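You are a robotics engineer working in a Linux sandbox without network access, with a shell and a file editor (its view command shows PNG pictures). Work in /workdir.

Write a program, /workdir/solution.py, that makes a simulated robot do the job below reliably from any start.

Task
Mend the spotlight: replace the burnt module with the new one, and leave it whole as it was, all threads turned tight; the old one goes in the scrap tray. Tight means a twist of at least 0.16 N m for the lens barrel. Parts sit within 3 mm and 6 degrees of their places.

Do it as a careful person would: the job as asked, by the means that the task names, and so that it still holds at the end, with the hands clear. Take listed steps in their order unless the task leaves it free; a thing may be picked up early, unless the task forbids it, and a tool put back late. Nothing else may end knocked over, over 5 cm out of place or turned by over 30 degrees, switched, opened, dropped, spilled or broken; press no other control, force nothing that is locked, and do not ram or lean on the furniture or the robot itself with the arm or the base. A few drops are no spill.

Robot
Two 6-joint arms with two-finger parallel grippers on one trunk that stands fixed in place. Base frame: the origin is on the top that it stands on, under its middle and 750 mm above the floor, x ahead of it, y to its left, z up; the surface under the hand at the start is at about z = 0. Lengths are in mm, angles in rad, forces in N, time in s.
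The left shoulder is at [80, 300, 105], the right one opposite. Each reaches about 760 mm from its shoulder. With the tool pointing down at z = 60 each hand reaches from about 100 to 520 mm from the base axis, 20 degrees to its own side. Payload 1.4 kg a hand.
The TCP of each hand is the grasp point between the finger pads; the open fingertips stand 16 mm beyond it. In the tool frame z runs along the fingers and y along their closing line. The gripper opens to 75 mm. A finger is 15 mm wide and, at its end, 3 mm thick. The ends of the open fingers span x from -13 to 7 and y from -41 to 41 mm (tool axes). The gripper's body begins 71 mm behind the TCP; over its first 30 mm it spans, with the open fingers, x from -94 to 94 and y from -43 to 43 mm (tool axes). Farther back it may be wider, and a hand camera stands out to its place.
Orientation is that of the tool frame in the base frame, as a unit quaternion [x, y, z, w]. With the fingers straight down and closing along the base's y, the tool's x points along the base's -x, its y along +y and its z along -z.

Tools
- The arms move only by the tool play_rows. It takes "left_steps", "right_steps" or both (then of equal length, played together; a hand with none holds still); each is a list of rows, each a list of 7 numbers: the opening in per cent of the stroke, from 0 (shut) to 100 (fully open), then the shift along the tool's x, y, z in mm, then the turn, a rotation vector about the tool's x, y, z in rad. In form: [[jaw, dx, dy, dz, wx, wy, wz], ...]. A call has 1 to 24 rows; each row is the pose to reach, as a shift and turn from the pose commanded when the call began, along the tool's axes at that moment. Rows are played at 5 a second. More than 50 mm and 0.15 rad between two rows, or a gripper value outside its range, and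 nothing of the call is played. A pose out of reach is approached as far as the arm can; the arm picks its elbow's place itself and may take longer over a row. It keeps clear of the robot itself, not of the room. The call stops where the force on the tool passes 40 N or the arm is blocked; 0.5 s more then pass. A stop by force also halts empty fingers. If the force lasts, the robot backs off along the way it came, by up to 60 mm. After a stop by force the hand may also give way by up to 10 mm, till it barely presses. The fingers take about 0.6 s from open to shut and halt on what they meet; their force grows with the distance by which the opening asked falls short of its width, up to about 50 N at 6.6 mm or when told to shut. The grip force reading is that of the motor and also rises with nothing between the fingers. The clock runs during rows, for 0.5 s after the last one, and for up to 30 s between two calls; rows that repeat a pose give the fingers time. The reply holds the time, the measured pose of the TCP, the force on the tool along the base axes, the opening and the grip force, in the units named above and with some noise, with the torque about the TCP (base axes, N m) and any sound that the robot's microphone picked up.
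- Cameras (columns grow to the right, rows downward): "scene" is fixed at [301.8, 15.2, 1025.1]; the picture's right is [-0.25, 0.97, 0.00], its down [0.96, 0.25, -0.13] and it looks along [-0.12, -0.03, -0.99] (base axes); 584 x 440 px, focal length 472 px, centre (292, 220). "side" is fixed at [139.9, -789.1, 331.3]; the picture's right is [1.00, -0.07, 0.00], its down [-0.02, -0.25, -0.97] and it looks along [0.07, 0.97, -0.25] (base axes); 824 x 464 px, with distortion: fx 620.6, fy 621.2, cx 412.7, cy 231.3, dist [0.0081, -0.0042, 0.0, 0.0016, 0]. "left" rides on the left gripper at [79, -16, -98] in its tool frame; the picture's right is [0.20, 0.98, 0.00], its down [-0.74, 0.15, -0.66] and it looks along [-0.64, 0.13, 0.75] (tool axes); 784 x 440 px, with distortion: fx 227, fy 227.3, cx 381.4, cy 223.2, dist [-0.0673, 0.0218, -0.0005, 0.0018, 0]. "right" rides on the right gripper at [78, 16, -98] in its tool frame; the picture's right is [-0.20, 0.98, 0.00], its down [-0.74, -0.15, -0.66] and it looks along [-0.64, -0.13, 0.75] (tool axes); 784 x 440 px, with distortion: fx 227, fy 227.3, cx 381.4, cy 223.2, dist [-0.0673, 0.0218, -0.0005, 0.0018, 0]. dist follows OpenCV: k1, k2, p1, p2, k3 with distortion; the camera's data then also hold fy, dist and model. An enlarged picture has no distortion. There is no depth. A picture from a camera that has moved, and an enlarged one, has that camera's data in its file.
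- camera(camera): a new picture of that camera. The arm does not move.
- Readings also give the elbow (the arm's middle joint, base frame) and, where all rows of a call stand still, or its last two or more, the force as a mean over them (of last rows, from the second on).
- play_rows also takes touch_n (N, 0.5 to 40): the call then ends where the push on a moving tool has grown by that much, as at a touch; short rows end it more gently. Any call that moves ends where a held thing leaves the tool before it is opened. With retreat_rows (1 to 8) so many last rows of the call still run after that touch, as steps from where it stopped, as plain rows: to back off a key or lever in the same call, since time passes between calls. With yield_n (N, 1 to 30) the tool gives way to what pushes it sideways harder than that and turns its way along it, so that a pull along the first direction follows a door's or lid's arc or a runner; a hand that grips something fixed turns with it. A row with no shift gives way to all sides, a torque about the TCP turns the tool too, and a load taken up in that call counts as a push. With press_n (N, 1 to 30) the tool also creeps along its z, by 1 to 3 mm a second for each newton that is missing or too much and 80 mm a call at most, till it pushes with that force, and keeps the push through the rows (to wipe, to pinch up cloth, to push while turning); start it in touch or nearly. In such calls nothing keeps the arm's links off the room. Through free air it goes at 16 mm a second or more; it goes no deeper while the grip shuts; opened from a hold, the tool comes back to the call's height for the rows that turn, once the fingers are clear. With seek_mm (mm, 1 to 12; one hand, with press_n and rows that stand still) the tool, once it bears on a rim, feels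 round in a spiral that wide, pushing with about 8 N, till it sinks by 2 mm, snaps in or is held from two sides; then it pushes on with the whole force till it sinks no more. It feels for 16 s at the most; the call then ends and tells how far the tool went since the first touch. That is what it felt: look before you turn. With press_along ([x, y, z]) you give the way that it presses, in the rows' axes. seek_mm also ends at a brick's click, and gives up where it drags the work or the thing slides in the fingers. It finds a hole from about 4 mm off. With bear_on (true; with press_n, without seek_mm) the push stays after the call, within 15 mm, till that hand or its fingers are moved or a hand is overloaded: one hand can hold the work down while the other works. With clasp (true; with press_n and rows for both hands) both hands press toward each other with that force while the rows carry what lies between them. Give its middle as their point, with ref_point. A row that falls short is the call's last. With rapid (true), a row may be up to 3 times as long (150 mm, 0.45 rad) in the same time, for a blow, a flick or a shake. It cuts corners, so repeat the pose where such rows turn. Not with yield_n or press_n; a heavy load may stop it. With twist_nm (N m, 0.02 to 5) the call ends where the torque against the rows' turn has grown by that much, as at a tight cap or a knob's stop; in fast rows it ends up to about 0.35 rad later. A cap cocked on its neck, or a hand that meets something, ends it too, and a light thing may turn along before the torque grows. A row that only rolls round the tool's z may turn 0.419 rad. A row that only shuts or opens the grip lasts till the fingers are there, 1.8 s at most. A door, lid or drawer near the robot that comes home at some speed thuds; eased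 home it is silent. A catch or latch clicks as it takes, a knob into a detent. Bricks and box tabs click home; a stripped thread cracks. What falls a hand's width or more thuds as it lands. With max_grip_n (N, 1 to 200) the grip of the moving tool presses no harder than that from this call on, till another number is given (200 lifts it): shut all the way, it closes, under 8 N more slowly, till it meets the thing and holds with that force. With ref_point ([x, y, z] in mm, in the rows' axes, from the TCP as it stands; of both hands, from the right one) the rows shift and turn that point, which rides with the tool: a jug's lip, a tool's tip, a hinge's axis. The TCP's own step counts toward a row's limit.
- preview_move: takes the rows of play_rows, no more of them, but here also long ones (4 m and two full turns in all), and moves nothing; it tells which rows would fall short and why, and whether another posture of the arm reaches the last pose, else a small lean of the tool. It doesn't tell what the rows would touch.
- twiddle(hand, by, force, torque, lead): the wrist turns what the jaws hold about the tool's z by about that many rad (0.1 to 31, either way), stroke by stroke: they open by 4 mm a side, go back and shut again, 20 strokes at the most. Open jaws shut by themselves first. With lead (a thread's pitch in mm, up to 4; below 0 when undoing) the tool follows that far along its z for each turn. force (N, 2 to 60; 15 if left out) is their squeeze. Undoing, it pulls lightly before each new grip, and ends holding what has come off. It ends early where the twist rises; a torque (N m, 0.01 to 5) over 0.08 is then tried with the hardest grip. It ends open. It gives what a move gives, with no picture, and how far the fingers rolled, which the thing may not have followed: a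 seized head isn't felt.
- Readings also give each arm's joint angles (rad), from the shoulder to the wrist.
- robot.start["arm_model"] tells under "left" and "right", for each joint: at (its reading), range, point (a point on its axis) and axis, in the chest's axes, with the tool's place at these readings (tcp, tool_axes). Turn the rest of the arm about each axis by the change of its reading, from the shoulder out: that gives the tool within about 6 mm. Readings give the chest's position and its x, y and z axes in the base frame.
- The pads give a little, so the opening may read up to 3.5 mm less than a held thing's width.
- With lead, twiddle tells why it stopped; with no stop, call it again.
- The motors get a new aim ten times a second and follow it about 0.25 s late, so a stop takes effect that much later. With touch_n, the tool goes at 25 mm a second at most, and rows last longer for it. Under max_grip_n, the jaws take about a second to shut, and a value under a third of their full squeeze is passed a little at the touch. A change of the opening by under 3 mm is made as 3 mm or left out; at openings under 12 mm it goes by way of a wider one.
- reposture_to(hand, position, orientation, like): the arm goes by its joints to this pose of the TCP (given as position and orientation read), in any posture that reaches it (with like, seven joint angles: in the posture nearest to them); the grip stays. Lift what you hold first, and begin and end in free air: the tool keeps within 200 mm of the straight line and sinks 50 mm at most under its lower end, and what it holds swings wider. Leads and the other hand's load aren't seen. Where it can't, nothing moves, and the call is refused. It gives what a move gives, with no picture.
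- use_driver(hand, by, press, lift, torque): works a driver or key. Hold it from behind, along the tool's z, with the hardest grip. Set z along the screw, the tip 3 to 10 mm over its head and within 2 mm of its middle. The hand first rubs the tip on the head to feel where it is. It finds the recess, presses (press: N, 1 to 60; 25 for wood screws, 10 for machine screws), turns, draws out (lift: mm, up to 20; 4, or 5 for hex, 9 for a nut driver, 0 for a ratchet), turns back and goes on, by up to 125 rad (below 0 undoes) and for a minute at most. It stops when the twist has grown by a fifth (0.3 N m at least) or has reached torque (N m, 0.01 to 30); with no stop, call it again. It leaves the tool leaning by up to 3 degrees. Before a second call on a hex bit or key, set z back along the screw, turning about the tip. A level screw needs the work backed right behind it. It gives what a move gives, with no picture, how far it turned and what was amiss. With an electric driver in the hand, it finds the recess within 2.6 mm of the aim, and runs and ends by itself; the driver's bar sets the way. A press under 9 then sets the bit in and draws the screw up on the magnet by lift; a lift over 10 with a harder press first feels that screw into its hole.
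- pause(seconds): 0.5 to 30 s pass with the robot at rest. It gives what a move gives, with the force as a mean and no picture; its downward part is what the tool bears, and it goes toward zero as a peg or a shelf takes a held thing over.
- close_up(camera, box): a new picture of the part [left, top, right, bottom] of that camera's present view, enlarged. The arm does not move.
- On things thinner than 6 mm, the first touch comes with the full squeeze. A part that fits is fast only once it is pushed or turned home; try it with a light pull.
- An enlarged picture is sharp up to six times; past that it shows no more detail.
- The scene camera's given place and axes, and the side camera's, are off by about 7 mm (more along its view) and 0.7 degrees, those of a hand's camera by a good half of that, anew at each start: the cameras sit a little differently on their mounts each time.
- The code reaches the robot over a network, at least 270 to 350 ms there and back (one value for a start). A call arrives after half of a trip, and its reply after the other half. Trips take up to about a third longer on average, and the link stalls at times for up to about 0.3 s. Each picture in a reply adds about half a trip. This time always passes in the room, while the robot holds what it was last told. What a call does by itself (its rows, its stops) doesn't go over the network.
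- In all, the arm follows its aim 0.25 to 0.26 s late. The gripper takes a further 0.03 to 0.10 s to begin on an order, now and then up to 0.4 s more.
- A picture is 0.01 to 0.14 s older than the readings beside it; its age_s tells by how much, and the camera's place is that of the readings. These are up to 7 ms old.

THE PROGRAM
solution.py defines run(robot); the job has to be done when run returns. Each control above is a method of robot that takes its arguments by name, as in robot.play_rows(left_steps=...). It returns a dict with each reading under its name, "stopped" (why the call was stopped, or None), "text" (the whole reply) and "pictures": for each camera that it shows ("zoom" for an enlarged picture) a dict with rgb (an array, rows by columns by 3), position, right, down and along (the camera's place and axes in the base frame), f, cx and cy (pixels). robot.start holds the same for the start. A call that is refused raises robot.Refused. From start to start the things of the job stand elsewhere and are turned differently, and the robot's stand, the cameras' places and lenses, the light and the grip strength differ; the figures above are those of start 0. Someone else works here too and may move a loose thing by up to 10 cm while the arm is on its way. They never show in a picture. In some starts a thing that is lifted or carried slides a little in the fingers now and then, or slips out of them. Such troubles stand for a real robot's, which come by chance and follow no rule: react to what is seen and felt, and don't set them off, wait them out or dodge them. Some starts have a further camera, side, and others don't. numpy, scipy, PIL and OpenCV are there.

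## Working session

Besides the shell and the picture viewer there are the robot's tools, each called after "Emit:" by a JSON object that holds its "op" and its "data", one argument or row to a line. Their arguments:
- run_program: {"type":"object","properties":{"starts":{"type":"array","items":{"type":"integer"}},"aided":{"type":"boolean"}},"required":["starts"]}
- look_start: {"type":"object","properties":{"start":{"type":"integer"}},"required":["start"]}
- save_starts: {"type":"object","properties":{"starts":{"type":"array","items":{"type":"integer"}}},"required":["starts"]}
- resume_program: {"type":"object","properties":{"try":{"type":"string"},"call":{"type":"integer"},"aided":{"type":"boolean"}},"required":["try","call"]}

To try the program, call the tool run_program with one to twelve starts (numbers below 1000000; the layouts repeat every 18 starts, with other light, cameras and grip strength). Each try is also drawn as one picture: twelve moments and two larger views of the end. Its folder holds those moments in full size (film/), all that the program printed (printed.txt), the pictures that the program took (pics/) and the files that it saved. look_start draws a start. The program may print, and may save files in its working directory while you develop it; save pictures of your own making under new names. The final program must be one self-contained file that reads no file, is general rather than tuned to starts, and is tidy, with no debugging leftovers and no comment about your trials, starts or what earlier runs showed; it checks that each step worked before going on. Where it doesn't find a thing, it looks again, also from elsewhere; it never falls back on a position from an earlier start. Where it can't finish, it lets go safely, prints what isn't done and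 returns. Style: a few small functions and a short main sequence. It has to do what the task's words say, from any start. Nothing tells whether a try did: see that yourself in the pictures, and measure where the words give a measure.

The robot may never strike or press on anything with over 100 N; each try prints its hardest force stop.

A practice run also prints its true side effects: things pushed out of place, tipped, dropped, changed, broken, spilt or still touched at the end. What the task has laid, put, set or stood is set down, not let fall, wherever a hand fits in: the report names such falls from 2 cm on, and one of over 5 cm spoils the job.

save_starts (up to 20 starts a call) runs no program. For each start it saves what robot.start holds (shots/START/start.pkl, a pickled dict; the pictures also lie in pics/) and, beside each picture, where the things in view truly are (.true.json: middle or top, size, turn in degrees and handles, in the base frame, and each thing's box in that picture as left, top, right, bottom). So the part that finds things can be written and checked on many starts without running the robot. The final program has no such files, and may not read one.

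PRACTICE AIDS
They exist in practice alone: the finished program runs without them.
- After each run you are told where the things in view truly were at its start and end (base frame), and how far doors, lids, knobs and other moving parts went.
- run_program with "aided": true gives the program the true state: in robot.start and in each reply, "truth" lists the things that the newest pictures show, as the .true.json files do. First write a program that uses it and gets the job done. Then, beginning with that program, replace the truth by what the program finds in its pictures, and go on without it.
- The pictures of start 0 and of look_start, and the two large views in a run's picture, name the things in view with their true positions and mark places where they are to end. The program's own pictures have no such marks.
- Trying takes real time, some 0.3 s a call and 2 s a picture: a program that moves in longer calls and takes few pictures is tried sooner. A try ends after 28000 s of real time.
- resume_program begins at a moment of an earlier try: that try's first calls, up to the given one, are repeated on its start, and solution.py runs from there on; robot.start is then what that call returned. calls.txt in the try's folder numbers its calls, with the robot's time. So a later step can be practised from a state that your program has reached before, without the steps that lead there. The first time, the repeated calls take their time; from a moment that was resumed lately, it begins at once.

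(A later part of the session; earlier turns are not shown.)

```bash
cd /workdir && cat src/c_arm.py
```

```text
# ---------------------------------------------------------------- the arms

class Arm:
    """One arm with its hand camera. Its soft joints make the pose reading inexact, so a Kalman
    filter keeps six joint offsets and a local pose offset, taught by what the camera sees."""

    JOINTS = [0, 1, 3, 4, 5, 6]

    def __init__(self, robot, side):
        self.robot, self.side = robot, side
        model, chest = robot.start["arm_model"][side], robot.start["chest position"]
        self.zero, self.limits, self.axes, points = (
            np.array(model[key])[self.JOINTS] for key in ("at", "range", "axis", "point"))
        self.points = points + chest
        self.tool = pose(Rotation.from_matrix(np.array(model["tool_axes"]).T).as_matrix(),
                         np.add(model["tcp"], chest))
        upper, fore = np.diff(self.points[1:4], axis=0)
        straight = self.zero[2] - np.arccos(upper @ fore / norm(upper) / norm(fore))
        self.limits[2, 0] = straight + 0.35
        self.note(robot.start)
        self.command, self.jaw, self.calibrated = self.reading, 100.0, False
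        self.lens = robot.start["pictures"][side]
        self.mount = inv(self.reading) @ Shot(self.lens).pose
        self.forget()

    def note(self, reply):
        get = lambda name: reply[f"{self.side}_{name}"]
        self.reading = pose(Rotation.from_quat(get("orientation")).as_matrix(), get("position"))
        self.angles = np.array(get("joint angles"))[self.JOINTS]
        self.opening, self.twist = get("opening"), get("moment")[2]
        self.reply, self.force = reply, get("force")  #DEV

    def forward(self, angles):
        """The tool's pose and its Jacobian."""
        T, points, axes = pose(), [], []
        for axis, point, R in zip(self.axes, self.points, rot(self.axes * (angles - self.zero)[:, None])):
            points.append(apply(T, point))
            axes.append(T[:3, :3] @ axis)
            T = T @ pose(R, point - R @ point)
        T = T @ self.tool
        return T, np.c_[np.cross(axes, T[:3, 3] - points), axes].T

    def solve(self, goal):
        """Joint angles that reach the goal, or None."""
        angles, scale = self.zero.copy(), np.repeat([1 / 300, 1], 3)
        angles[0] = self.bearing(goal)
        for _ in range(16):
            T, J = self.forward(angles)
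            miss, J = gap(goal, T) * scale, J * scale[:, None]
            if abs(miss).max() < 1e-3:
                return angles
            change = np.linalg.solve(J.T @ J + 1e-4 * np.eye(6), J.T @ miss)
            angles += change * min(1, 0.5 / abs(change).max())
        return None

    def margin(self, goal):
        """How far the joints stay from their limits, and the camera from the shoulder."""
        angles = self.solve(goal)
        if angles is None:
            return -1.0
        room = (norm(apply(goal, self.mount[:3, 3]) - self.points[1]) - 85) / 100
        return min(room, *(angles - self.limits[:, 0]), *(self.limits[:, 1] - angles))

    def bearing(self, T):
        return np.arctan2(T[1, 3] - self.points[0, 1], T[0, 3] - self.points[0, 0])

    def polar(self, T):
        """Bearing, radius and height from the arm's foot; heading from the bearing, dip, roll."""
        bearing = self.bearing(T)
        angles = Rotation.from_matrix(rot(-bearing * UP) @ T[:3, :3] @ FLIP).as_euler("ZYX")
        return np.r_[bearing, norm(T[:2, 3] - self.points[0, :2]), T[2, 3], angles]

    def from_polar(self, values):
        bearing, radius, z, *angles = values
        return (upright(self.points[0] * [1, 1, 0], bearing)
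                @ pose(Rotation.from_euler("ZYX", angles).as_matrix() @ FLIP, [radius, 0, z]))

    def forget(self):
        self.offsets, self.taught_at = np.zeros(12), self.angles
        self.doubt = np.diag(np.r_[np.full(6, 0.02), 15, 15, 3, 0.01, 0.01, 0.03] ** 2)

    def effect(self, angles):
        return np.c_[self.forward(angles)[1], np.eye(6)]

    def where(self):
        return nudge(self.reading, self.effect(self.angles) @ self.offsets)

    def aim(self, goal):
        """The reading at which the tool is truly at the goal."""
        angles = self.solve(goal)
        return nudge(goal, -self.effect(self.angles if angles is None else angles) @ self.offsets)

    def learn(self, true_pose):
        moved = min(1, 2 * norm(self.angles - self.taught_at)) + 0.05
        self.doubt[6:, 6:] += np.diag(np.repeat([2, 0.006], 3) ** 2) * moved
        H, noise = self.effect(self.angles), np.diag(np.repeat([0.1, 0.003], 3) ** 2)
        gain = self.doubt @ H.T @ inv(H @ self.doubt @ H.T + noise)
        self.offsets = self.offsets + gain @ gap(true_pose, self.where())
        self.doubt, self.taught_at = self.doubt - gain @ H @ self.doubt, self.angles

    def play(self, commands, **options):
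        """Run through commanded poses; with options for it, tell whether the move ended early."""
        for k in range(0, len(commands), 24):
            batch = commands[k:k + 24]
            rows = [[self.jaw, *gap(inv(self.command) @ T, pose()).tolist()] for T in batch]
            reply = self.robot.play_rows(**{f"{self.side}_steps": rows}, **options)
            self.note(reply)
            dev_play(self, batch, options)  #DEV
            self.command = self.reading
            if "left the tool" in reply["text"]:
                raise Trouble(f"the part slipped from the {self.side} hand")
            if reply["stopped"] or "out of reach" in reply["text"]:
                if options:
                    return True
                raise Trouble(f"the {self.side} arm did not get where it was sent")
            self.command = batch[-1]
        return False

    def line(self, start, end, step=35):
        a, b = self.polar(start), self.polar(end)
        way, spin = norm((b - a)[:3] * [max(a[1], b[1]), 1, 1]), abs(b - a)[[0, 3, 4, 5]].sum()
        count = int(max(way / step, spin / 0.12)) + 1
        return [self.from_polar(values) for values in np.linspace(a, b, count + 1)[1:]]

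    def shift(self, change, step=15, **options):
        """Move the command by a change, so that the joints keep the lag that they have."""
        end = nudge(self.command, np.pad(change, (0, 6 - len(change))))
        return self.play(self.line(self.command, end, step) + [end], **options)

    def creep(self, goal, across, up):
        """Close in on a pose by slow steps: the joints stick, and then slip by a few mm."""
        for gain in [1] + [0.7] * 11:
            miss = gap(goal, self.where())
            if norm(miss[:2]) < across and abs(miss[2]) < up and norm(miss[3:]) < 0.02:
                return
            self.shift(gain * miss, 1.5)
            if self.command[2, 3] < self.reading[2, 3] - 14:
                raise Trouble(f"something is in the way of the {self.side} hand")

    def travel(self, goal, height):
        """Rise, swing round at the nearer radius, clear of what stands farther out, and sink."""
        a, b = self.polar(self.where()), self.polar(goal)
        stops = np.array([a, a, b, b])
        stops[:, 2] = np.maximum(height, stops[:, 2] * [1, 0, 0, 1])
        stops[1:3, 1] = np.clip(stops[1:3, 1], 230, max(230, min(a[1], b[1])))
        if norm(goal[:2, 3] - self.where()[:2, 3]) < 60:
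            stops = stops[[0, 3]]
        commands = [self.command]
        for stop in [self.aim(self.from_polar(values)) for values in stops]:
            while self.margin(stop) < 0.03 and stop[2, 3] > height - 50:
                stop[2, 3] -= 5
            commands += self.line(commands[-1], stop)
        commands += self.line(commands[-1], self.aim(goal))
        self.play(commands[1:] + commands[-1:])

    def open(self, width=75):
        self.jaw = min(100.0, width / 0.75)
        self.play([self.command] * 2)

    def shut(self, force):
        self.jaw = 0.0
        self.play([self.command] * 2, max_grip_n=force)

    def holds(self, part):
        return abs(self.opening + 1 - 2 * part.radius) < 3.5

    def picture(self, points, border=10):
        """An enlarged picture of the given points."""
        camera = self.where() @ self.mount
        seen = apply(inv(camera), points)
        pixels = seen[:, :2] / np.maximum(seen[:, 2:], 20) * self.lens["f"]
        pixels += [self.lens["cx"], self.lens["cy"]]
        size = np.array(self.lens["rgb"].shape[1::-1])
        low = np.clip(pixels.min(0) - border, 0, size - 40)
        box = np.r_[low, np.clip(pixels.max(0) + border, low + 40, size)].astype(int).tolist()
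        reply = self.robot.close_up(camera=self.side, box=box)
        shot = Shot(reply["pictures"]["zoom"])
        shot.pose = camera
        dev_shot(self, shot, reply)  #DEV
        return shot

    def finger_screens(self):
        """Cylinders round the fingers, in the camera's frame."""
        return [(inv(self.mount) @ upright([x, side * (self.opening / 2 + y), 0]), radius, -70, top)
                for side in (-1, 1) for x, y, radius, top in ((2, 3, 7, 17), (-4, 10, 15, 0))]

    def calibrate(self):
        """Find where the camera really sits, from the open fingers in its picture."""
        edges = fingers_shape(self.opening)
        shot, fits = self.picture(apply(self.where(), edges[:, :3]), 22), []
        for depth in range(-15, 16, 5):
            T = upright(depth * UP) @ inv(self.mount)
            T = pose(T[:3, :3], next(shot.guesses(T, lambda eye: edges, 0.1), T)[:3, 3])
            fits.append(shot.fit(T, lambda eye: edges, sway=0.007))
        T, share = max(fits, key=itemgetter(1))
        dev_draw(T)  #DEV
        dev('mount', self.side, inv(T)[:3, 3], [round(f[1], 2) for f in fits])  #DEV
        self.calibrated = share > 0.7
        if self.calibrated:
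            self.mount = inv(T)
```

```bash
cd /workdir && cat src/d_bench.py
```

```text
# ---------------------------------------------------------------- the table from above

CELL = 2.0
GRID = np.mgrid[0:640:CELL, -480:480:CELL, 0:1].reshape(3, 320, 480).transpose(1, 2, 0)
TABLE = np.array([78.0, 113.0, 98.0])


def top_view(shot, z):
    """The picture laid onto a level grid, with its colours matched to the table's."""
    points = apply(inv(shot.pose), GRID + z * UP)
    pixels = shot.pixels(points)
    view = shot.sample(pixels) + 1
    view[(points[..., 2] < 20) | ((pixels < 0) | (pixels > shot.size)).any(-1)] = 0
    green = (view[..., 1] > 1.15 * view[..., 0]) & (view[..., 1] > view[..., 2])
    return view * TABLE / np.median(view[green], axis=0) if green.any() else view


def is_green(view):
    return (view[..., 1] > 1.22 * view[..., 0]) & (view[..., 1] > view[..., 2])


def is_table(view):
    """Green, and about as bright as the table round it: the shiny cup mirrors the colour."""
    level = np.where(is_green(view), view[..., 1], TABLE[1]).clip(1, 255).astype(np.uint8)
    return is_green(view) & (abs(np.log(level / cv2.medianBlur(level, 41))) < 0.3)


def is_tray(view, redness=1.45):
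    return (view[..., 0] > redness * view[..., 1]) & (view[..., 2] > 0.75 * view[..., 1])


def distance_to(T):
    return norm(GRID[..., :2] - T[:2, 3], axis=-1)


def square_reach(points, T):
    """How far points lie from the middle of a square at pose T, measured along its sides."""
    return abs(apply(inv(T), points)[..., :2]).max(-1)


def cell_of(T):
    return tuple(np.clip((T[:2, 3] - GRID[0, 0, :2]) // CELL, 0, [319, 479]).astype(int))


def best_place(score):
    return GRID[np.unravel_index(score.argmax(), score.shape)]


def room_in(mask):
    return CELL * cv2.distanceTransform(np.pad(mask, 1).astype(np.uint8), cv2.DIST_L2, 5)[1:-1, 1:-1]


def filled(mask, cells):
    return cv2.morphologyEx(mask.astype(np.uint8), cv2.MORPH_CLOSE, np.ones((cells, cells))) > 0


def mean_over(image, mask):
    return cv2.filter2D(image.astype(np.float32), -1, (mask / mask.sum()).astype(np.float32))


def find_body(shot):
    """The spotlight's foot: a dark square with bare table all round."""
    view, patch, found = top_view(shot, 15), GRID[:111, :111] - GRID[55, 55], []
    bare = is_green(view)
    dark = ~bare & ~is_tray(view) & (view.max(-1) < 110) & (view[..., 2] < 1.5 * view[..., 0])
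    for yaw in np.radians(np.arange(0, 90, 3)):
        reach = square_reach(patch, upright(0 * UP, yaw))
        score = (mean_over(dark, (reach > 48) & (reach < 66))
                 * mean_over(bare, (reach > 66) & (reach < 78)))
        found.append((score.max(), upright(best_place(score), yaw)))
    score, T = max(found, key=itemgetter(0))
    dev('find body', score, T[:2, 3])  #DEV
    return T if score > 0.5 else None


def find_tray(shot):
    """The middle of the red tray's floor, whatever lies in it."""
    room = room_in(filled(is_tray(top_view(shot, 24)), 25))
    dev('find tray', room.max(), GRID[room > room.max() - 5].mean(0))  #DEV
    return upright(GRID[room > room.max() - 5].mean(0) + 4 * UP) if room.max() > 40 else None


def find_part(shot, part, taken):
    """A free-standing patch of the part's colour, round and of its size at both foot and top."""
    foot, top = (top_view(shot, share * part.height) for share in (0.1, 0.9))
    solid = [filled(~is_table(view) & ~is_tray(view, 1.8), 3) for view in (foot, top)]
    solid = solid[0] & solid[1] & ~taken
    reach = norm(GRID[:61, :61] - GRID[30, 30], axis=-1) - part.radius
    score = mean_over(solid, reach < 0) - 2 * mean_over(solid, (reach > 7) & (reach < 17))
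    tint = np.log((mean_over(top, reach < -3) + 10) / np.add(part.colour, 10))
    score -= 0.2 * abs(tint.mean(-1)) + 2 * tint.std(-1)
    if part.pose is not None:
        score -= np.clip(distance_to(part.pose) - 120, 0, 200) / 1000
    dev('find', part.name, score.max(), best_place(score), mean_over(top, reach < -3)[np.unravel_index(score.argmax(), score.shape)], 'next', score[distance_to(upright(best_place(score))) > 40].max())  #DEV
    return upright(best_place(score)) if score.max() > 0.45 else None


# ---------------------------------------------------------------- the things, and ways to get at them

HEADINGS = np.radians(np.arange(-90, 91, 15))
LEANS = np.radians([20, 30, 10])
HAND_BALLS = np.array([[0, side * y, z, radius] for side in (-1, 1) for y, z, radius in
                       ((31, 6, 10), (38, 6, 10), (45, -40, 15), (40, -90, 30))]
                      + [[45, 0, -95, 25], [80, 0, -95, 28]])


class Thing:
    """Its pose is that of the middle of its foot; its seat is that height on the spotlight."""

    def __init__(self, name, shape, radius, height, seat=0.0, grip_z=0.0, grip_n=0, colour=None):
        self.name, self.shape, self.radius, self.height = name, shape, radius, height
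        self.seat, self.grip_z, self.grip_n, self.colour = seat, grip_z, grip_n, colour
        self.hull = np.vstack([rim(radius, z, n=16)[:, :3] for z in (0, height)])
        self.pose = None


class Bench:
    """A part is in the stack on the spotlight, lies loose, or is held by the arm in use. One that
    has slipped counts as the top of the stack until it is found."""

    def __init__(self, robot):
        self.robot, self.arms = robot, [Arm(robot, "right"), Arm(robot, "left")]
        self.body = Thing("spotlight", body_shape, 38, 62)
        self.tray = Thing("scrap tray", None, 80, 24)
        self.barrel = Thing("lens barrel", barrel_shape, 27, 58.1, 62, 38, 25, (61, 64, 63))
        self.cup = Thing("reflector cup", cup_shape, 20, 22.2, 85, 22, 8, (57, 68, 63))
        self.burnt = Thing("burnt module", burnt_shape, 19, 17, 74, 21, 20, (77, 57, 40))
        self.new = Thing("new module", new_shape, 19, 17, 74, 21, 20, (192, 187, 155))
        self.stack, self.loose = [self.burnt, self.cup, self.barrel], [self.new]
        self.arm = self.held = self.grasp = self.lost_at = None
        self.scene = self.taken = self.bare = self.in_tray = self.clutter = None
        self.setbacks, self.chance = 0, np.random.default_rng(0)

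    def top(self):
        """The height of the spotlight as it stands now."""
        return max([PIN_TOP] + [part.seat + part.height for part in self.stack])

    def clear_height(self, part=None):
        """At this height the hand passes over the spotlight, however far a held part slides down."""
        others = [other.seat + other.height for other in self.stack if other is not part]
        hanging = part.height + 6 if part else 0
        return max(max([PIN_TOP] + others) + hanging, self.top() + 15) + FINGER_REACH

    def rest(self, arm, swing=0.7):
        """Take an arm out to its side, where it hides nothing."""
        goal = arm.from_polar([swing * np.sign(arm.points[0, 1]), 260, 160, 0, -0.05, 0])
        if norm(goal[:3, 3] - arm.where()[:3, 3]) > 40:
            arm.travel(goal, self.clear_height(self.held))

    def sightings(self, finder, *arguments):
        """Where a thing shows in the scene camera's picture, and then in one from each empty hand."""
        yield finder(self.scene, *arguments)
        for arm, other in (self.arms, self.arms[::-1]):
            if not (self.held and arm is self.arm):
                self.rest(other)
                inward = -np.sign(arm.points[0, 1])
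                arm.travel(arm.from_polar([0.3 * inward, 240, 180, 0.4 * inward, -0.2, 0]), 180)
                shot = arm.picture(GRID[::40, ::40].reshape(-1, 3))
                self.rest(arm)
                yield finder(shot, *arguments)

    def locate(self, thing, finder, *arguments):
        for place in self.sightings(finder, *arguments):
            if place is not None:
                return place
        raise Trouble(f"the {thing.name} is not in sight")

    def survey(self):
        """Find all the things anew."""
        for arm in self.arms:
            self.rest(arm)
        box = [0, 0, *self.robot.start["pictures"]["scene"]["rgb"].shape[1::-1]]
        reply = self.robot.close_up(camera="scene", box=box)
        self.scene = Shot(reply["pictures"]["zoom"])
        dev_survey(self, reply)  #DEV
        body, old = self.locate(self.body, find_body), self.body.pose
        if old is None or norm(gap(body, old)[:2]) > 6 or abs(wrap(gap(body, old)[5], np.pi / 2)) > 0.1:
            self.body.pose = body
        self.tray.pose = self.locate(self.tray, find_tray)
        self.taken, eye = square_reach(GRID, body) < 74, self.scene.pose[:3, 3]
        for arm in self.arms:
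            sight = apply(arm.where(), arm.mount[:3, 3]) - eye
            self.taken |= distance_to(upright(eye - sight * eye[2] / sight[2])) < 45
        for part in sorted(self.loose, key=lambda part: part is self.cup):
            part.pose = self.locate(part, find_part, part, self.taken)
            self.taken |= distance_to(part.pose) < part.radius + 0.3 * part.height + 4
        for part in self.stack:
            part.pose = at_height(self.body.pose, part.seat)
        self.map_table()

    def map_table(self):
        """Note where the table is bare, where the tray is, and where unknown things stand."""
        view = top_view(self.scene, 15)
        dev_image('survey', view)  #DEV
        self.bare = is_table(view)
        self.in_tray = filled(is_tray(view), 25) & (distance_to(self.tray.pose) < 110)
        wall = self.in_tray & (room_in(self.in_tray) < 5)
        self.tray.hull = GRID[wall][::5] + 28 * UP - self.tray.pose[:3, 3]
        other = ~is_green(view) & ~self.taken & (room_in(~self.in_tray) > 8)
        for arm in self.arms:
            other &= distance_to(upright(arm.points[0])) > 110
        self.clutter = GRID[::4, ::4][(room_in(other) > 4)[::4, ::4]] + 300 * UP

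    def on_body(self, place):
        return norm(place[:2, 3] - self.body.pose[:2, 3]) < 30

    def obstacles(self, place):
        """The upper outlines of all that stands on the table, but for what is at the place."""
        plate = GRID[:66:5, :66:5].reshape(-1, 3) - GRID[0, 0] + [-65, -65, PLATE_TOP]
        others = [thing for thing in [self.body, self.tray] + self.stack + self.loose
                  if norm(thing.pose[:2, 3] - place[:2]) > 30]
        clutter = self.clutter[norm(self.clutter[:, :2] - place[:2], axis=1) > 55]
        return np.vstack([clutter, apply(self.body.pose, plate)]
                         + [apply(thing.pose, thing.hull) for thing in others])

    def ease(self, arm, point, heading, lean, height):
        """From 1 down to -1: how well the hand can be at the point, and come there from a height."""
        goal, tops = hand_pose(point, heading, lean), self.obstacles(point)
        away = apply(goal, HAND_BALLS[:, :3])[:, None] - tops
        room = (np.maximum(norm(away[..., :2], axis=-1), away[..., 2]) - HAND_BALLS[:, 3:]).min()
        swing = abs(wrap(heading - arm.bearing(goal)))
        if room < 0 or swing > 1.65:
            return -1.0
        reach = min(arm.margin(goal) / 0.3, arm.margin(at_height(goal, height)) / 0.15)
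        return max(-1, min(1, room / 15, reach) * (1 - 0.1 * swing))

    def best_heading(self, arm, point, lean, height, headings=None):
        if headings is None:
            headings = arm.bearing(upright(point)) + HEADINGS
        return max((self.ease(arm, point, heading, lean, height), heading) for heading in headings)

    def lookout(self, point):
        """The arm, heading and lean for a look with the hand at a point."""
        ways = {arm: self.best_heading(arm, point, LEANS[0], self.clear_height()) for arm in self.arms}
        arm = max(ways, key=lambda arm: ways[arm][0] * (1 + 0.5 * (arm is self.arm)))
        if ways[arm][0] <= 0:
            raise Trouble("no hand can get there for a look")
        return arm, ways[arm][1], LEANS[0]

    def plan(self, part, target=None, keyed=False):
        """The arm, heading and lean that suit both taking the part and putting it at the target.
        After a setback chance has a say, so that the same way is not tried over and over."""
        height, source, plans = self.clear_height(part), part.pose[:3, 3] + part.grip_z * UP, []
        for arm in self.arms:
            for cost, lean in zip((0, 0.2, 0.25), LEANS):
                cost += 0.1 * (arm is not self.arm) + norm(source - arm.points[0]) / 1000
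                put = 1.0
                if target is not None:
                    point = target[:3, 3] + part.grip_z * UP
                    put = self.best_heading(arm, point, lean, height)[0]
                for heading in arm.bearing(part.pose) + HEADINGS:
                    take = self.ease(arm, source, heading, lean, height)
                    if take <= 0:
                        continue
                    if keyed:
                        turned = heading + yaw_of(target) - yaw_of(part.pose)
                        put = self.best_heading(arm, point, lean, height, (turned, turned + np.pi))[0]
                    luck = 0.1 * self.setbacks * self.chance.random()
                    plans.append((min(take, put if put > 0 else -1) - cost + luck, arm, heading, lean))
        if not plans:
            raise Trouble(f"no hand can get at the {part.name}")
        dev('plan', part.name, [(round(p[0], 2), p[1].side, round(np.degrees(p[2])), round(np.degrees(p[3]))) for p in sorted(plans, key=lambda p: -p[0])[:3]])  #DEV
        return max(plans, key=itemgetter(0))[1:]

    def free_spot(self, arms):
        """A place on the bare table, well clear of everything and easy for the arms."""
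        free = self.bare.copy()
        for part in self.loose:
            free &= distance_to(part.pose) > part.radius + 10
        stretch = np.max([abs(distance_to(upright(arm.points[0])) - 320) for arm in arms], axis=0)
        score = np.minimum(room_in(free), 85) - 0.5 * np.maximum(stretch - 70, 0)
        score -= 0.08 * distance_to(self.body.pose) + 100 * (GRID[..., 0] < 170)
        return upright(best_place(score))
```

```bash
cd /workdir && cat src/e_job.py src/z_dev.py
```

```text
# ---------------------------------------------------------------- the work

class Job(Bench):
    def use(self, arm):
        """Bring an arm into service, with the other one out of its way."""
        if self.arm not in (None, arm):
            self.rest(self.arm)
        self.arm = arm
        for swing in (0.7, 0.3, 1.1, 0.0):
            if not arm.calibrated:
                self.rest(arm, swing)
                arm.open()
                arm.calibrate()
        if not arm.calibrated:
            raise Trouble(f"the {arm.side} camera does not show the fingers clearly")

    def place_of(self, part):
        return self.arm.where() @ self.grasp if part is self.held else part.pose

    def screens(self, but=None):
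        """The fingers and what they hold, as cylinders in the camera's frame."""
        screens, part = self.arm.finger_screens(), self.held
        if part and part is not but:
            screens.append((inv(self.arm.mount) @ self.grasp, part.radius + 1.5, -1, part.height))
        return screens

    def spotlight_shape(self, eye):
        edges = body_shape(eye)
        for part in self.stack:
            edges = past(edges, eye, part.radius + 1.5, part.seat + 0.5, part.seat + part.height + 4)
        return edges

    def fix(self, shot=None, span=0.25):
        """Teach the arm where it is, from the spotlight's body."""
        arm, body = self.arm, self.body
        if shot is None:
            shot = arm.picture(apply(body.pose, np.vstack([body.hull, rim(85, 25)[:, :3]])), 38)
        T, share = shot.find(inv(shot.pose) @ body.pose, self.spotlight_shape, span, self.screens())
        true_pose = body.pose @ inv(arm.mount @ T)
        surprise = gap(true_pose, arm.where())
        dev_draw(T)  #DEV
        dev('fix %.2f' % share, fmt(surprise))  #DEV
        if share < 0.55 or norm(surprise[:3]) > 60 or norm(surprise[3:]) > 0.2:
            raise Trouble("the spotlight is not where it was")
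        arm.learn(true_pose)

    def measure(self, shot, part, span):
        """Fit a part to a picture. A held one may also have slid and tipped between the fingers."""
        screens, camera = self.screens(but=part), self.arm.where() @ self.arm.mount
        T, share = shot.find(inv(camera) @ self.place_of(part), part.shape, span, screens)
        for tip in (0.2, -0.2, 0.45, -0.45):
            if part is self.held and share < 0.7 and span > 0.1:
                guess = inv(self.arm.mount) @ pose(rot([0, tip, 0]), 6 * UP) @ self.grasp
                T, share = max((T, share), shot.find(guess, part.shape, 0.1, screens), key=itemgetter(1))
        if part in (self.burnt, self.new):
            T = shot.spin(T, holes_shape, np.radians(np.arange(-90, 90, 4)))
            T, share = shot.fit(T, part.shape, screens, widths=(8, 5, 3, 2, 2))
        dev_draw(T)  #DEV
        return camera @ T, share

    def observe(self, part, spans=(0.04, 0.2)):
        """Measure a part's pose; over the spotlight, measure the spotlight in the same picture."""
        arm, points = self.arm, apply(self.place_of(part), part.hull)
        on_body = self.on_body(self.place_of(part))
        if part is self.held and not arm.holds(part):
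            raise Trouble(f"the {part.name} is no longer in the fingers")
        if on_body:
            points = np.vstack([points, apply(self.body.pose, rim(39, 59)[:, :3])])
        for span in spans:
            shot = arm.picture(points, 200 * span)
            if on_body:
                self.fix(shot, span)
            seen, share = self.measure(shot, part, span)
            dev('see %s %.2f' % (part.name, share), fmt(gap(seen, self.place_of(part))), 'at ' + fmt(gap(seen, at_height(self.body.pose, 0))) if on_body else '', dev_truth(part.name))  #DEV
            sunk = on_body and seen[2, 3] < part.seat - 6
            if share > (0.58 if span == spans[-1] else 0.7) and norm(gap(seen, self.place_of(part))[:3]) < 40 and not sunk:
                part.pose = seen
                if part is self.held:
                    self.grasp = inv(arm.where()) @ seen
                return
        if [part] == self.stack[-1:] and self.lost_at is None:
            self.lost_at = part.pose[:3, 3]
        raise Trouble(f"the {part.name} is not where it should be")

    def hover(self, part, way=None):
        """Bring the open hand over a part, above all loose things, and look at it."""
        z = max(part.pose[2, 3] + part.height, self.barrel.height - 6) + FINGER_REACH + 18
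        point = at_height(part.pose, z)[:3, 3]
        arm, heading, lean = way or self.lookout(point)
        self.use(arm)
        arm.open(2 * part.radius + 22)
        arm.travel(hand_pose(point, heading, lean), self.clear_height())
        if self.on_body(part.pose):
            self.fix()
        self.observe(part, (0.2,))

    def reach_for(self, part, arm, heading, lean):
        """Bring the open fingers round a part, looking at it on the way."""
        self.hover(part, (arm, heading, lean))
        goal = lambda z: hand_pose(part.pose[:3, 3] + z * UP, heading, lean)
        for z in (part.height + FINGER_REACH + 6, part.grip_z + 4):
            arm.shift(gap(goal(z), arm.where()), 4)
            self.observe(part)
        arm.creep(goal(part.grip_z), 1.5, 1.3)
        arm.shift(gap(arm.reading, arm.command) / 2)    # unstrained joints stay put as the fingers shut

    def grip(self, part):
        self.arm.shut(part.grip_n)
        if not self.arm.holds(part):
            raise Trouble(f"the fingers did not close on the {part.name}")

    def lift(self, part):
        """Raise the gripped part straight up and see that it came along."""
        arm = self.arm
        z = self.clear_height(part) if part in self.stack else part.pose[2, 3] + part.grip_z + 25
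        (self.stack if part in self.stack else self.loose).remove(part)
        self.held, self.grasp = part, inv(arm.where()) @ part.pose
        arm.play(arm.line(arm.command, arm.aim(at_height(arm.where(), z)), 8))
        self.observe(part)

    def take(self, part, target=None, keyed=False):
        """Pick a part up, in a way that suits putting it at the target."""
        if keyed:
            self.hover(part, self.plan(part, target))
        self.reach_for(part, *self.plan(part, target, keyed))
        self.grip(part)
        self.lift(part)

    def carry(self, place, z, keyed=False):
        """Carry the held part to a height over a place; give the pose that it is to have there.
        That is upright, as far as the hand can make up for its tipping in the fingers."""
        arm, part, hand = self.arm, self.held, inv(self.grasp)
        height, turned = self.clear_height(part), yaw_of(place) + yaw_of(hand)
        needed = -np.arcsin(hand[2, 0])
        lean = np.clip(needed, 0.12, 0.6)
        ease, heading = self.best_heading(arm, place[:3, 3] + hand[2, 3] * UP, lean, height,
                                          (turned, turned + np.pi) if keyed else None)
        if ease <= 0:
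            raise Trouble(f"the {arm.side} hand cannot bring the {part.name} to its place")
        goal = upright(place[:3, 3], heading - yaw_of(hand)) @ pose(rot((needed - lean) * hand[:3, 1]))
        arm.travel(at_height(goal, z) @ hand, height)
        return goal

    def steer(self, goal, tolerance):
        """Bring the held part to a pose in free air."""
        for _ in range(4):
            self.observe(self.held)
            miss = gap(goal, self.held.pose)
            dev('   miss', fmt(miss))  #DEV
            if norm(miss[:2]) < tolerance and abs(miss[2]) < 3 + tolerance and norm(miss[3:]) < 0.03:
                return
            self.arm.creep(goal @ inv(self.grasp), 0.8 * tolerance, 2.5 + tolerance)

    def lower(self, goal, above, tolerance):
        """Lower the held part from a height until it rests at the goal, and let go of it there."""
        arm, part = self.arm, self.held
        for _ in range(5):
            self.steer(at_height(goal, above), tolerance)
            touched = arm.shift((goal[2, 3] - part.pose[2, 3] - 35) * UP, 3, touch_n=5)
            self.observe(part)
            if touched and part.pose[2, 3] < goal[2, 3] + 1 + tolerance:
                break
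            arm.shift((above - part.pose[2, 3]) * UP, 8)
        else:
            raise Trouble(f"the {part.name} does not come to rest at its place")
        self.held = None
        (self.stack if goal[2, 3] > 50 else self.loose).append(part)
        arm.open(2 * part.radius + 16)
        arm.shift((part.height - part.grip_z + FINGER_REACH + 12) * UP)
        self.observe(part)

    def set_down(self, place):
        self.lower(self.carry(place, 45), 45, 9)

    def sweep(self, lean):
        """The headings between which the hand can turn the barrel: up to 110 degrees apart."""
        arm, barrel = self.arm, self.barrel
        point, height = barrel.pose[:3, 3] + barrel.grip_z * UP, self.clear_height(barrel)
        headings = arm.bearing(barrel.pose) + 0.16 * np.arange(-9, 10)
        easy = [self.ease(arm, point, heading, lean, height) > 0.3 for heading in headings]
        spans = [(b - a - 0.1 * abs(a + b - 18), headings[a], headings[b])
                 for a in range(19) for b in range(a + 2, min(a + 13, 19)) if all(easy[a:b + 1])]
        if not spans:
            raise Trouble("there is no room to turn the lens barrel")
        return max(spans)[1:]

    def stroke(self, start, end, lean, rise, turn=0.12, **options):
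        """Turn the hand about the spotlight's axis, at the height of the barrel's grip."""
        arm, barrel = self.arm, self.barrel
        point = self.body.pose[:3, 3] + (barrel.pose[2, 3] + barrel.grip_z) * UP
        commands = [arm.aim(hand_pose(point + rise * t * UP, start + (end - start) * t, lean))
                    for t in np.linspace(0, 1, int(abs(end - start) / turn) + 2)[1:]]
        return arm.play(commands + commands[-1:], **options)

    def strokes(self, way):
        """Undo (1) or do up (-1) the barrel. After each stroke, tell whether it ran up tight."""
        barrel = self.barrel
        arm, _, lean = self.plan(barrel)
        self.use(arm)
        start, end = self.sweep(lean)[::way]
        dev('sweep', np.degrees([start, end]))  #DEV
        for heading in ((start + end) / 2, end):
            arm.travel(hand_pose(self.body.pose[:3, 3] + 155 * UP, heading, lean), 155)
            self.fix()
        self.reach_for(barrel, arm, start, lean)
        rise = PITCH * (end - start) / (2 * np.pi)
        for _ in range(int(5 * PITCH / max(abs(rise), 0.1))):
            self.grip(barrel)
            if way > 0:
                stopped = self.stroke(start, end, lean, rise)
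            else:
                turn = 0.12 if barrel.pose[2, 3] > barrel.seat + 1.5 else 0.03
                stopped = self.stroke(start, end, lean, rise - 2, turn, twist_nm=TIGHT - 0.05)
            self.observe(barrel)
            yield stopped
            arm.open()
            self.stroke(yaw_of(arm.where()), start, lean, 0)
        raise Trouble("the lens barrel's thread does not come to its end")

    def unscrew(self):
        """Undo the barrel until it follows a light pull, and lift it off."""
        barrel = self.barrel
        for _ in self.strokes(1):
            if barrel.pose[2, 3] > THREAD_TOP - 1:
                self.arm.shift(9 * UP)
                self.observe(barrel)
                if barrel.pose[2, 3] > THREAD_TOP + 1.5:
                    return self.lift(barrel)
                self.arm.shift(-9 * UP)

    def resists(self):
        """Twist the gripped barrel on in small steps: does it stand the twist that counts as tight?"""
        for _ in range(12):
            self.arm.shift(np.r_[0, 0, 0, -0.02 * UP])
            if self.arm.twist > TIGHT:
                return True
        return False

    def find_pins(self):
        """Turn the frame of the square body so that its x axis runs through the pins."""
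        body, point = self.body, self.body.pose[:3, 3] + 115 * UP
        arm, heading, lean = self.lookout(point)
        self.use(arm)
        arm.travel(hand_pose(point, heading, lean), self.clear_height())
        self.fix()
        shot = arm.picture(apply(body.pose, rim(24, 77)[:, :3]))
        body.pose = shot.pose @ shot.spin(inv(shot.pose) @ body.pose, pins_shape, (0, np.pi / 2))

    # The steps. Each may be begun again from whatever state a setback has left.

    def take_off(self, part):
        if part in self.stack:
            self.unscrew() if part is self.barrel else self.take(part)
            self.set_down(self.free_spot([self.arm]))

    def scrap(self, part):
        if part in self.stack or not self.in_tray[cell_of(part.pose)]:
            self.take(part, self.tray.pose)
            self.carry(self.tray.pose, 95)
            floor = find_tray(self.arm.picture(apply(self.tray.pose, rim(140, 20)[:, :3])))
            if floor is None:
                raise Trouble("the scrap tray is not where it was")
            self.set_down(floor)

    def seat_of(self, part):
        return at_height(self.body.pose, THREAD_TOP if part is self.barrel else part.seat)

    def sits(self, part):
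        return norm(gap(part.pose, self.seat_of(part))[:3]) < 2.5

    def put_on(self, part):
        self.take_off(part)
        under, keyed = {self.cup: self.new, self.barrel: self.cup}.get(part), part is self.new
        if under and self.setbacks:
            self.hover(under)
        if under and not self.sits(under):
            self.put_on(under)
        if keyed:
            self.find_pins()
        self.take(part, self.seat_of(part), keyed)
        goal = self.carry(self.seat_of(part), self.top() + 12, keyed)
        self.fix()
        self.lower(goal, self.top() + 6, 0.6)
        if not self.sits(part):
            raise Trouble(f"the {part.name} does not sit right")

    def screw_on(self, barrel):
        self.put_on(barrel)
        for stopped in self.strokes(-1):
            if stopped and barrel.pose[2, 3] < barrel.seat + 1 and self.resists():
                return self.arm.open()

    # Setbacks

    def recover(self):
        """See whether the hand still holds its part, and let go of anything else."""
        arm, part = self.arm, self.held
        if arm:
            arm.note(self.robot.pause(seconds=1))
            if part and not arm.holds(part):
                self.held, self.lost_at = None, self.place_of(part)[:3, 3]
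                self.stack.append(part)
            if not self.held:
                arm.open(arm.opening + 16)
                self.rest(arm)
                arm.forget()

    def landings(self, part):
        """Where a part may have come down: on the table, on the spotlight, or on its foot plate."""
        part.pose = upright(self.lost_at)
        sightings = self.sightings(find_part, part, self.taken)
        yield next(sightings)
        yield self.seat_of(part)
        for x, y in ((50, 50), (50, -50), (-50, -50), (-50, 50)):
            yield self.body.pose @ upright([x, y, PLATE_TOP])
        yield from sightings

    def seek(self, part):
        """Find a missing part, and pick it up if it has landed on the foot plate."""
        for place in self.landings(part):
            if place is not None:
                part.pose = place
                with suppress(Trouble):
                    if not (part is self.burnt and self.in_tray[cell_of(place)]):
                        self.hover(part)
                    break
        else:
            raise Trouble(f"the {part.name} is not to be found upright")
        self.lost_at = None
        if not self.on_body(part.pose):
            self.loose.append(self.stack.pop())
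            if square_reach(part.pose[:3, 3], self.body.pose) < 70:
                self.take(part)

    def make_room(self, part):
        """Move away what lies so close to a part that it may hinder the hand."""
        for other in [other for other in self.loose if other is not part]:
            if norm(gap(other.pose, part.pose)[:2]) < 100 and not self.in_tray[cell_of(other.pose)]:
                self.take(other)
                self.set_down(self.free_spot([self.arm]))

    def take_stock(self):
        """Empty the hand, and make sure where everything is."""
        if not self.held or self.setbacks > 1:
            self.survey()
        while self.held or self.lost_at is not None:
            if not self.held:
                self.seek(self.stack[-1])
            if self.held:
                self.set_down(self.free_spot([self.arm] if self.setbacks > 2 else self.arms))
            self.survey()

    def attempt(self, step, part):
        """Do a step, over again after each setback; tell whether it worked in the end."""
        dev('STEP', step.__name__, part.name)  #DEV
        for self.setbacks in range(8):
            try:
                if self.setbacks:
                    self.recover()
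                self.take_stock()
                if self.setbacks > 1:
                    self.make_room(part)
                step(part)
                return True
            except (Trouble, self.robot.Refused) as trouble:
                dev('TROUBLE', trouble)  #DEV
                print(f"Setback: {trouble}")
        return False

    def give_up(self):
        """Take the arm aside, and there put down what it may still hold."""
        with suppress(Trouble, self.robot.Refused):
            self.recover()
            if self.held:
                self.rest(self.arm)
            if self.held and self.arm.shift(-180 * UP, 4, touch_n=5):
                self.arm.open()
                self.arm.shift(80 * UP)


def run(robot):
    job = Job(robot)
    steps = [(job.take_off, job.barrel), (job.take_off, job.cup), (job.scrap, job.burnt),
             (job.put_on, job.new), (job.put_on, job.cup), (job.screw_on, job.barrel),
             (job.scrap, job.burnt)]    # the last step only makes sure of it
    while steps and job.attempt(*steps[0]):
        steps.pop(0)
    if steps:
        job.give_up()
        print("Not done:", ", ".join(f"{step.__name__} {part.name}" for step, part in steps))


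# ================================================================ development only
import re, pickle, traceback, time
np.set_printoptions(suppress=True, linewidth=220, precision=2, legacy='1.25')
D = dict(n=0, log=[], truth={}, last=None, clock=0, calls=0)
def fmt(e): return '%s %s' % (e[:3].round(1), np.degrees(e[3:]).round(1))
def dev(*a):
    with open('dev.txt', 'a') as f: print('[%d %.0fs]' % (D['n'], D['clock']), *a, file=f)
def dev_truth(name):
    t = D['truth'].get(name)
    return '' if t is None else 'TRUE %s yaw %s tilt %s z %s' % (t['centre'][:2], t['yaw'], t['tilt'], t['foot_top_z'][0])
def dev_flush():
    if D['last'] is not None:
        shot, im = D['last']; cv2.imwrite('p%03d.jpg' % D['n'], im, [cv2.IMWRITE_JPEG_QUALITY, 85]); D['last'] = None
def dev_shot(arm, shot, reply):
    dev_flush(); D['n'] += 1; D['last'] = (shot, shot.rgb[:, :, ::-1].copy())
    D['truth'] = {t['name']: t for t in reply.get('truth') or []}
    if KEEP: D['log'].append(dict(n=D['n'], pic=reply['pictures']['zoom'], truth=D['truth'], where=arm.where(), mount=arm.mount, opening=arm.opening, side=arm.side))
def dev_survey(job, reply):
    if KEEP: D['log'].append(dict(n=-len(D['log']) - 1, pic=reply['pictures']['zoom'], truth={t['name']: t for t in reply.get('truth') or []}, loose=[p.name for p in job.loose]))
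FITS = {}
def dev_fit(shot, T, u, good): FITS[T.tobytes()] = u, good
def dev_draw(T, im=None):
    if im is None: im = D['last'][1]
    for p, g in zip(*FITS.get(T.tobytes(), ((), ()))): cv2.circle(im, tuple(int(v) for v in np.clip(p, -9, 2000) * 16), 20, (0, 255, 0) if g else (0, 0, 255), -1, cv2.LINE_AA, 4)
    FITS.clear()
def dev_image(name, view): cv2.imwrite('%s%03d.jpg' % (name, D['n']), np.clip(view[:, :, ::-1], 0, 255).astype(np.uint8))
def dev_play(arm, batch, options):
    r = arm.reply; D['clock'] = r['clock']
    extra = [l for l in r['text'].split('\n') if l and not re.match(r'(left|right)_(pos|ori|for|mom|open|fin|joi|elb|mean)|(left|right) joints allow|chest|clock', l)]
    dev('   play', arm.side[0], len(batch), options or '', 'p', arm.where()[:3, 3].round(1), 'lag', fmt(gap(batch[-1], arm.reading)), 'F', arm.force, 'Mz', arm.twist, 'open', arm.opening, *extra)
KEEP = True
_run = run
def run(robot):
    t = time.time()
    try: _run(robot)
    except Exception: print(traceback.format_exc()[-900:])
    finally:
        dev_flush(); dev('real', time.time() - t)
        if KEEP: pickle.dump(D['log'], open('log.pkl', 'wb'))
```

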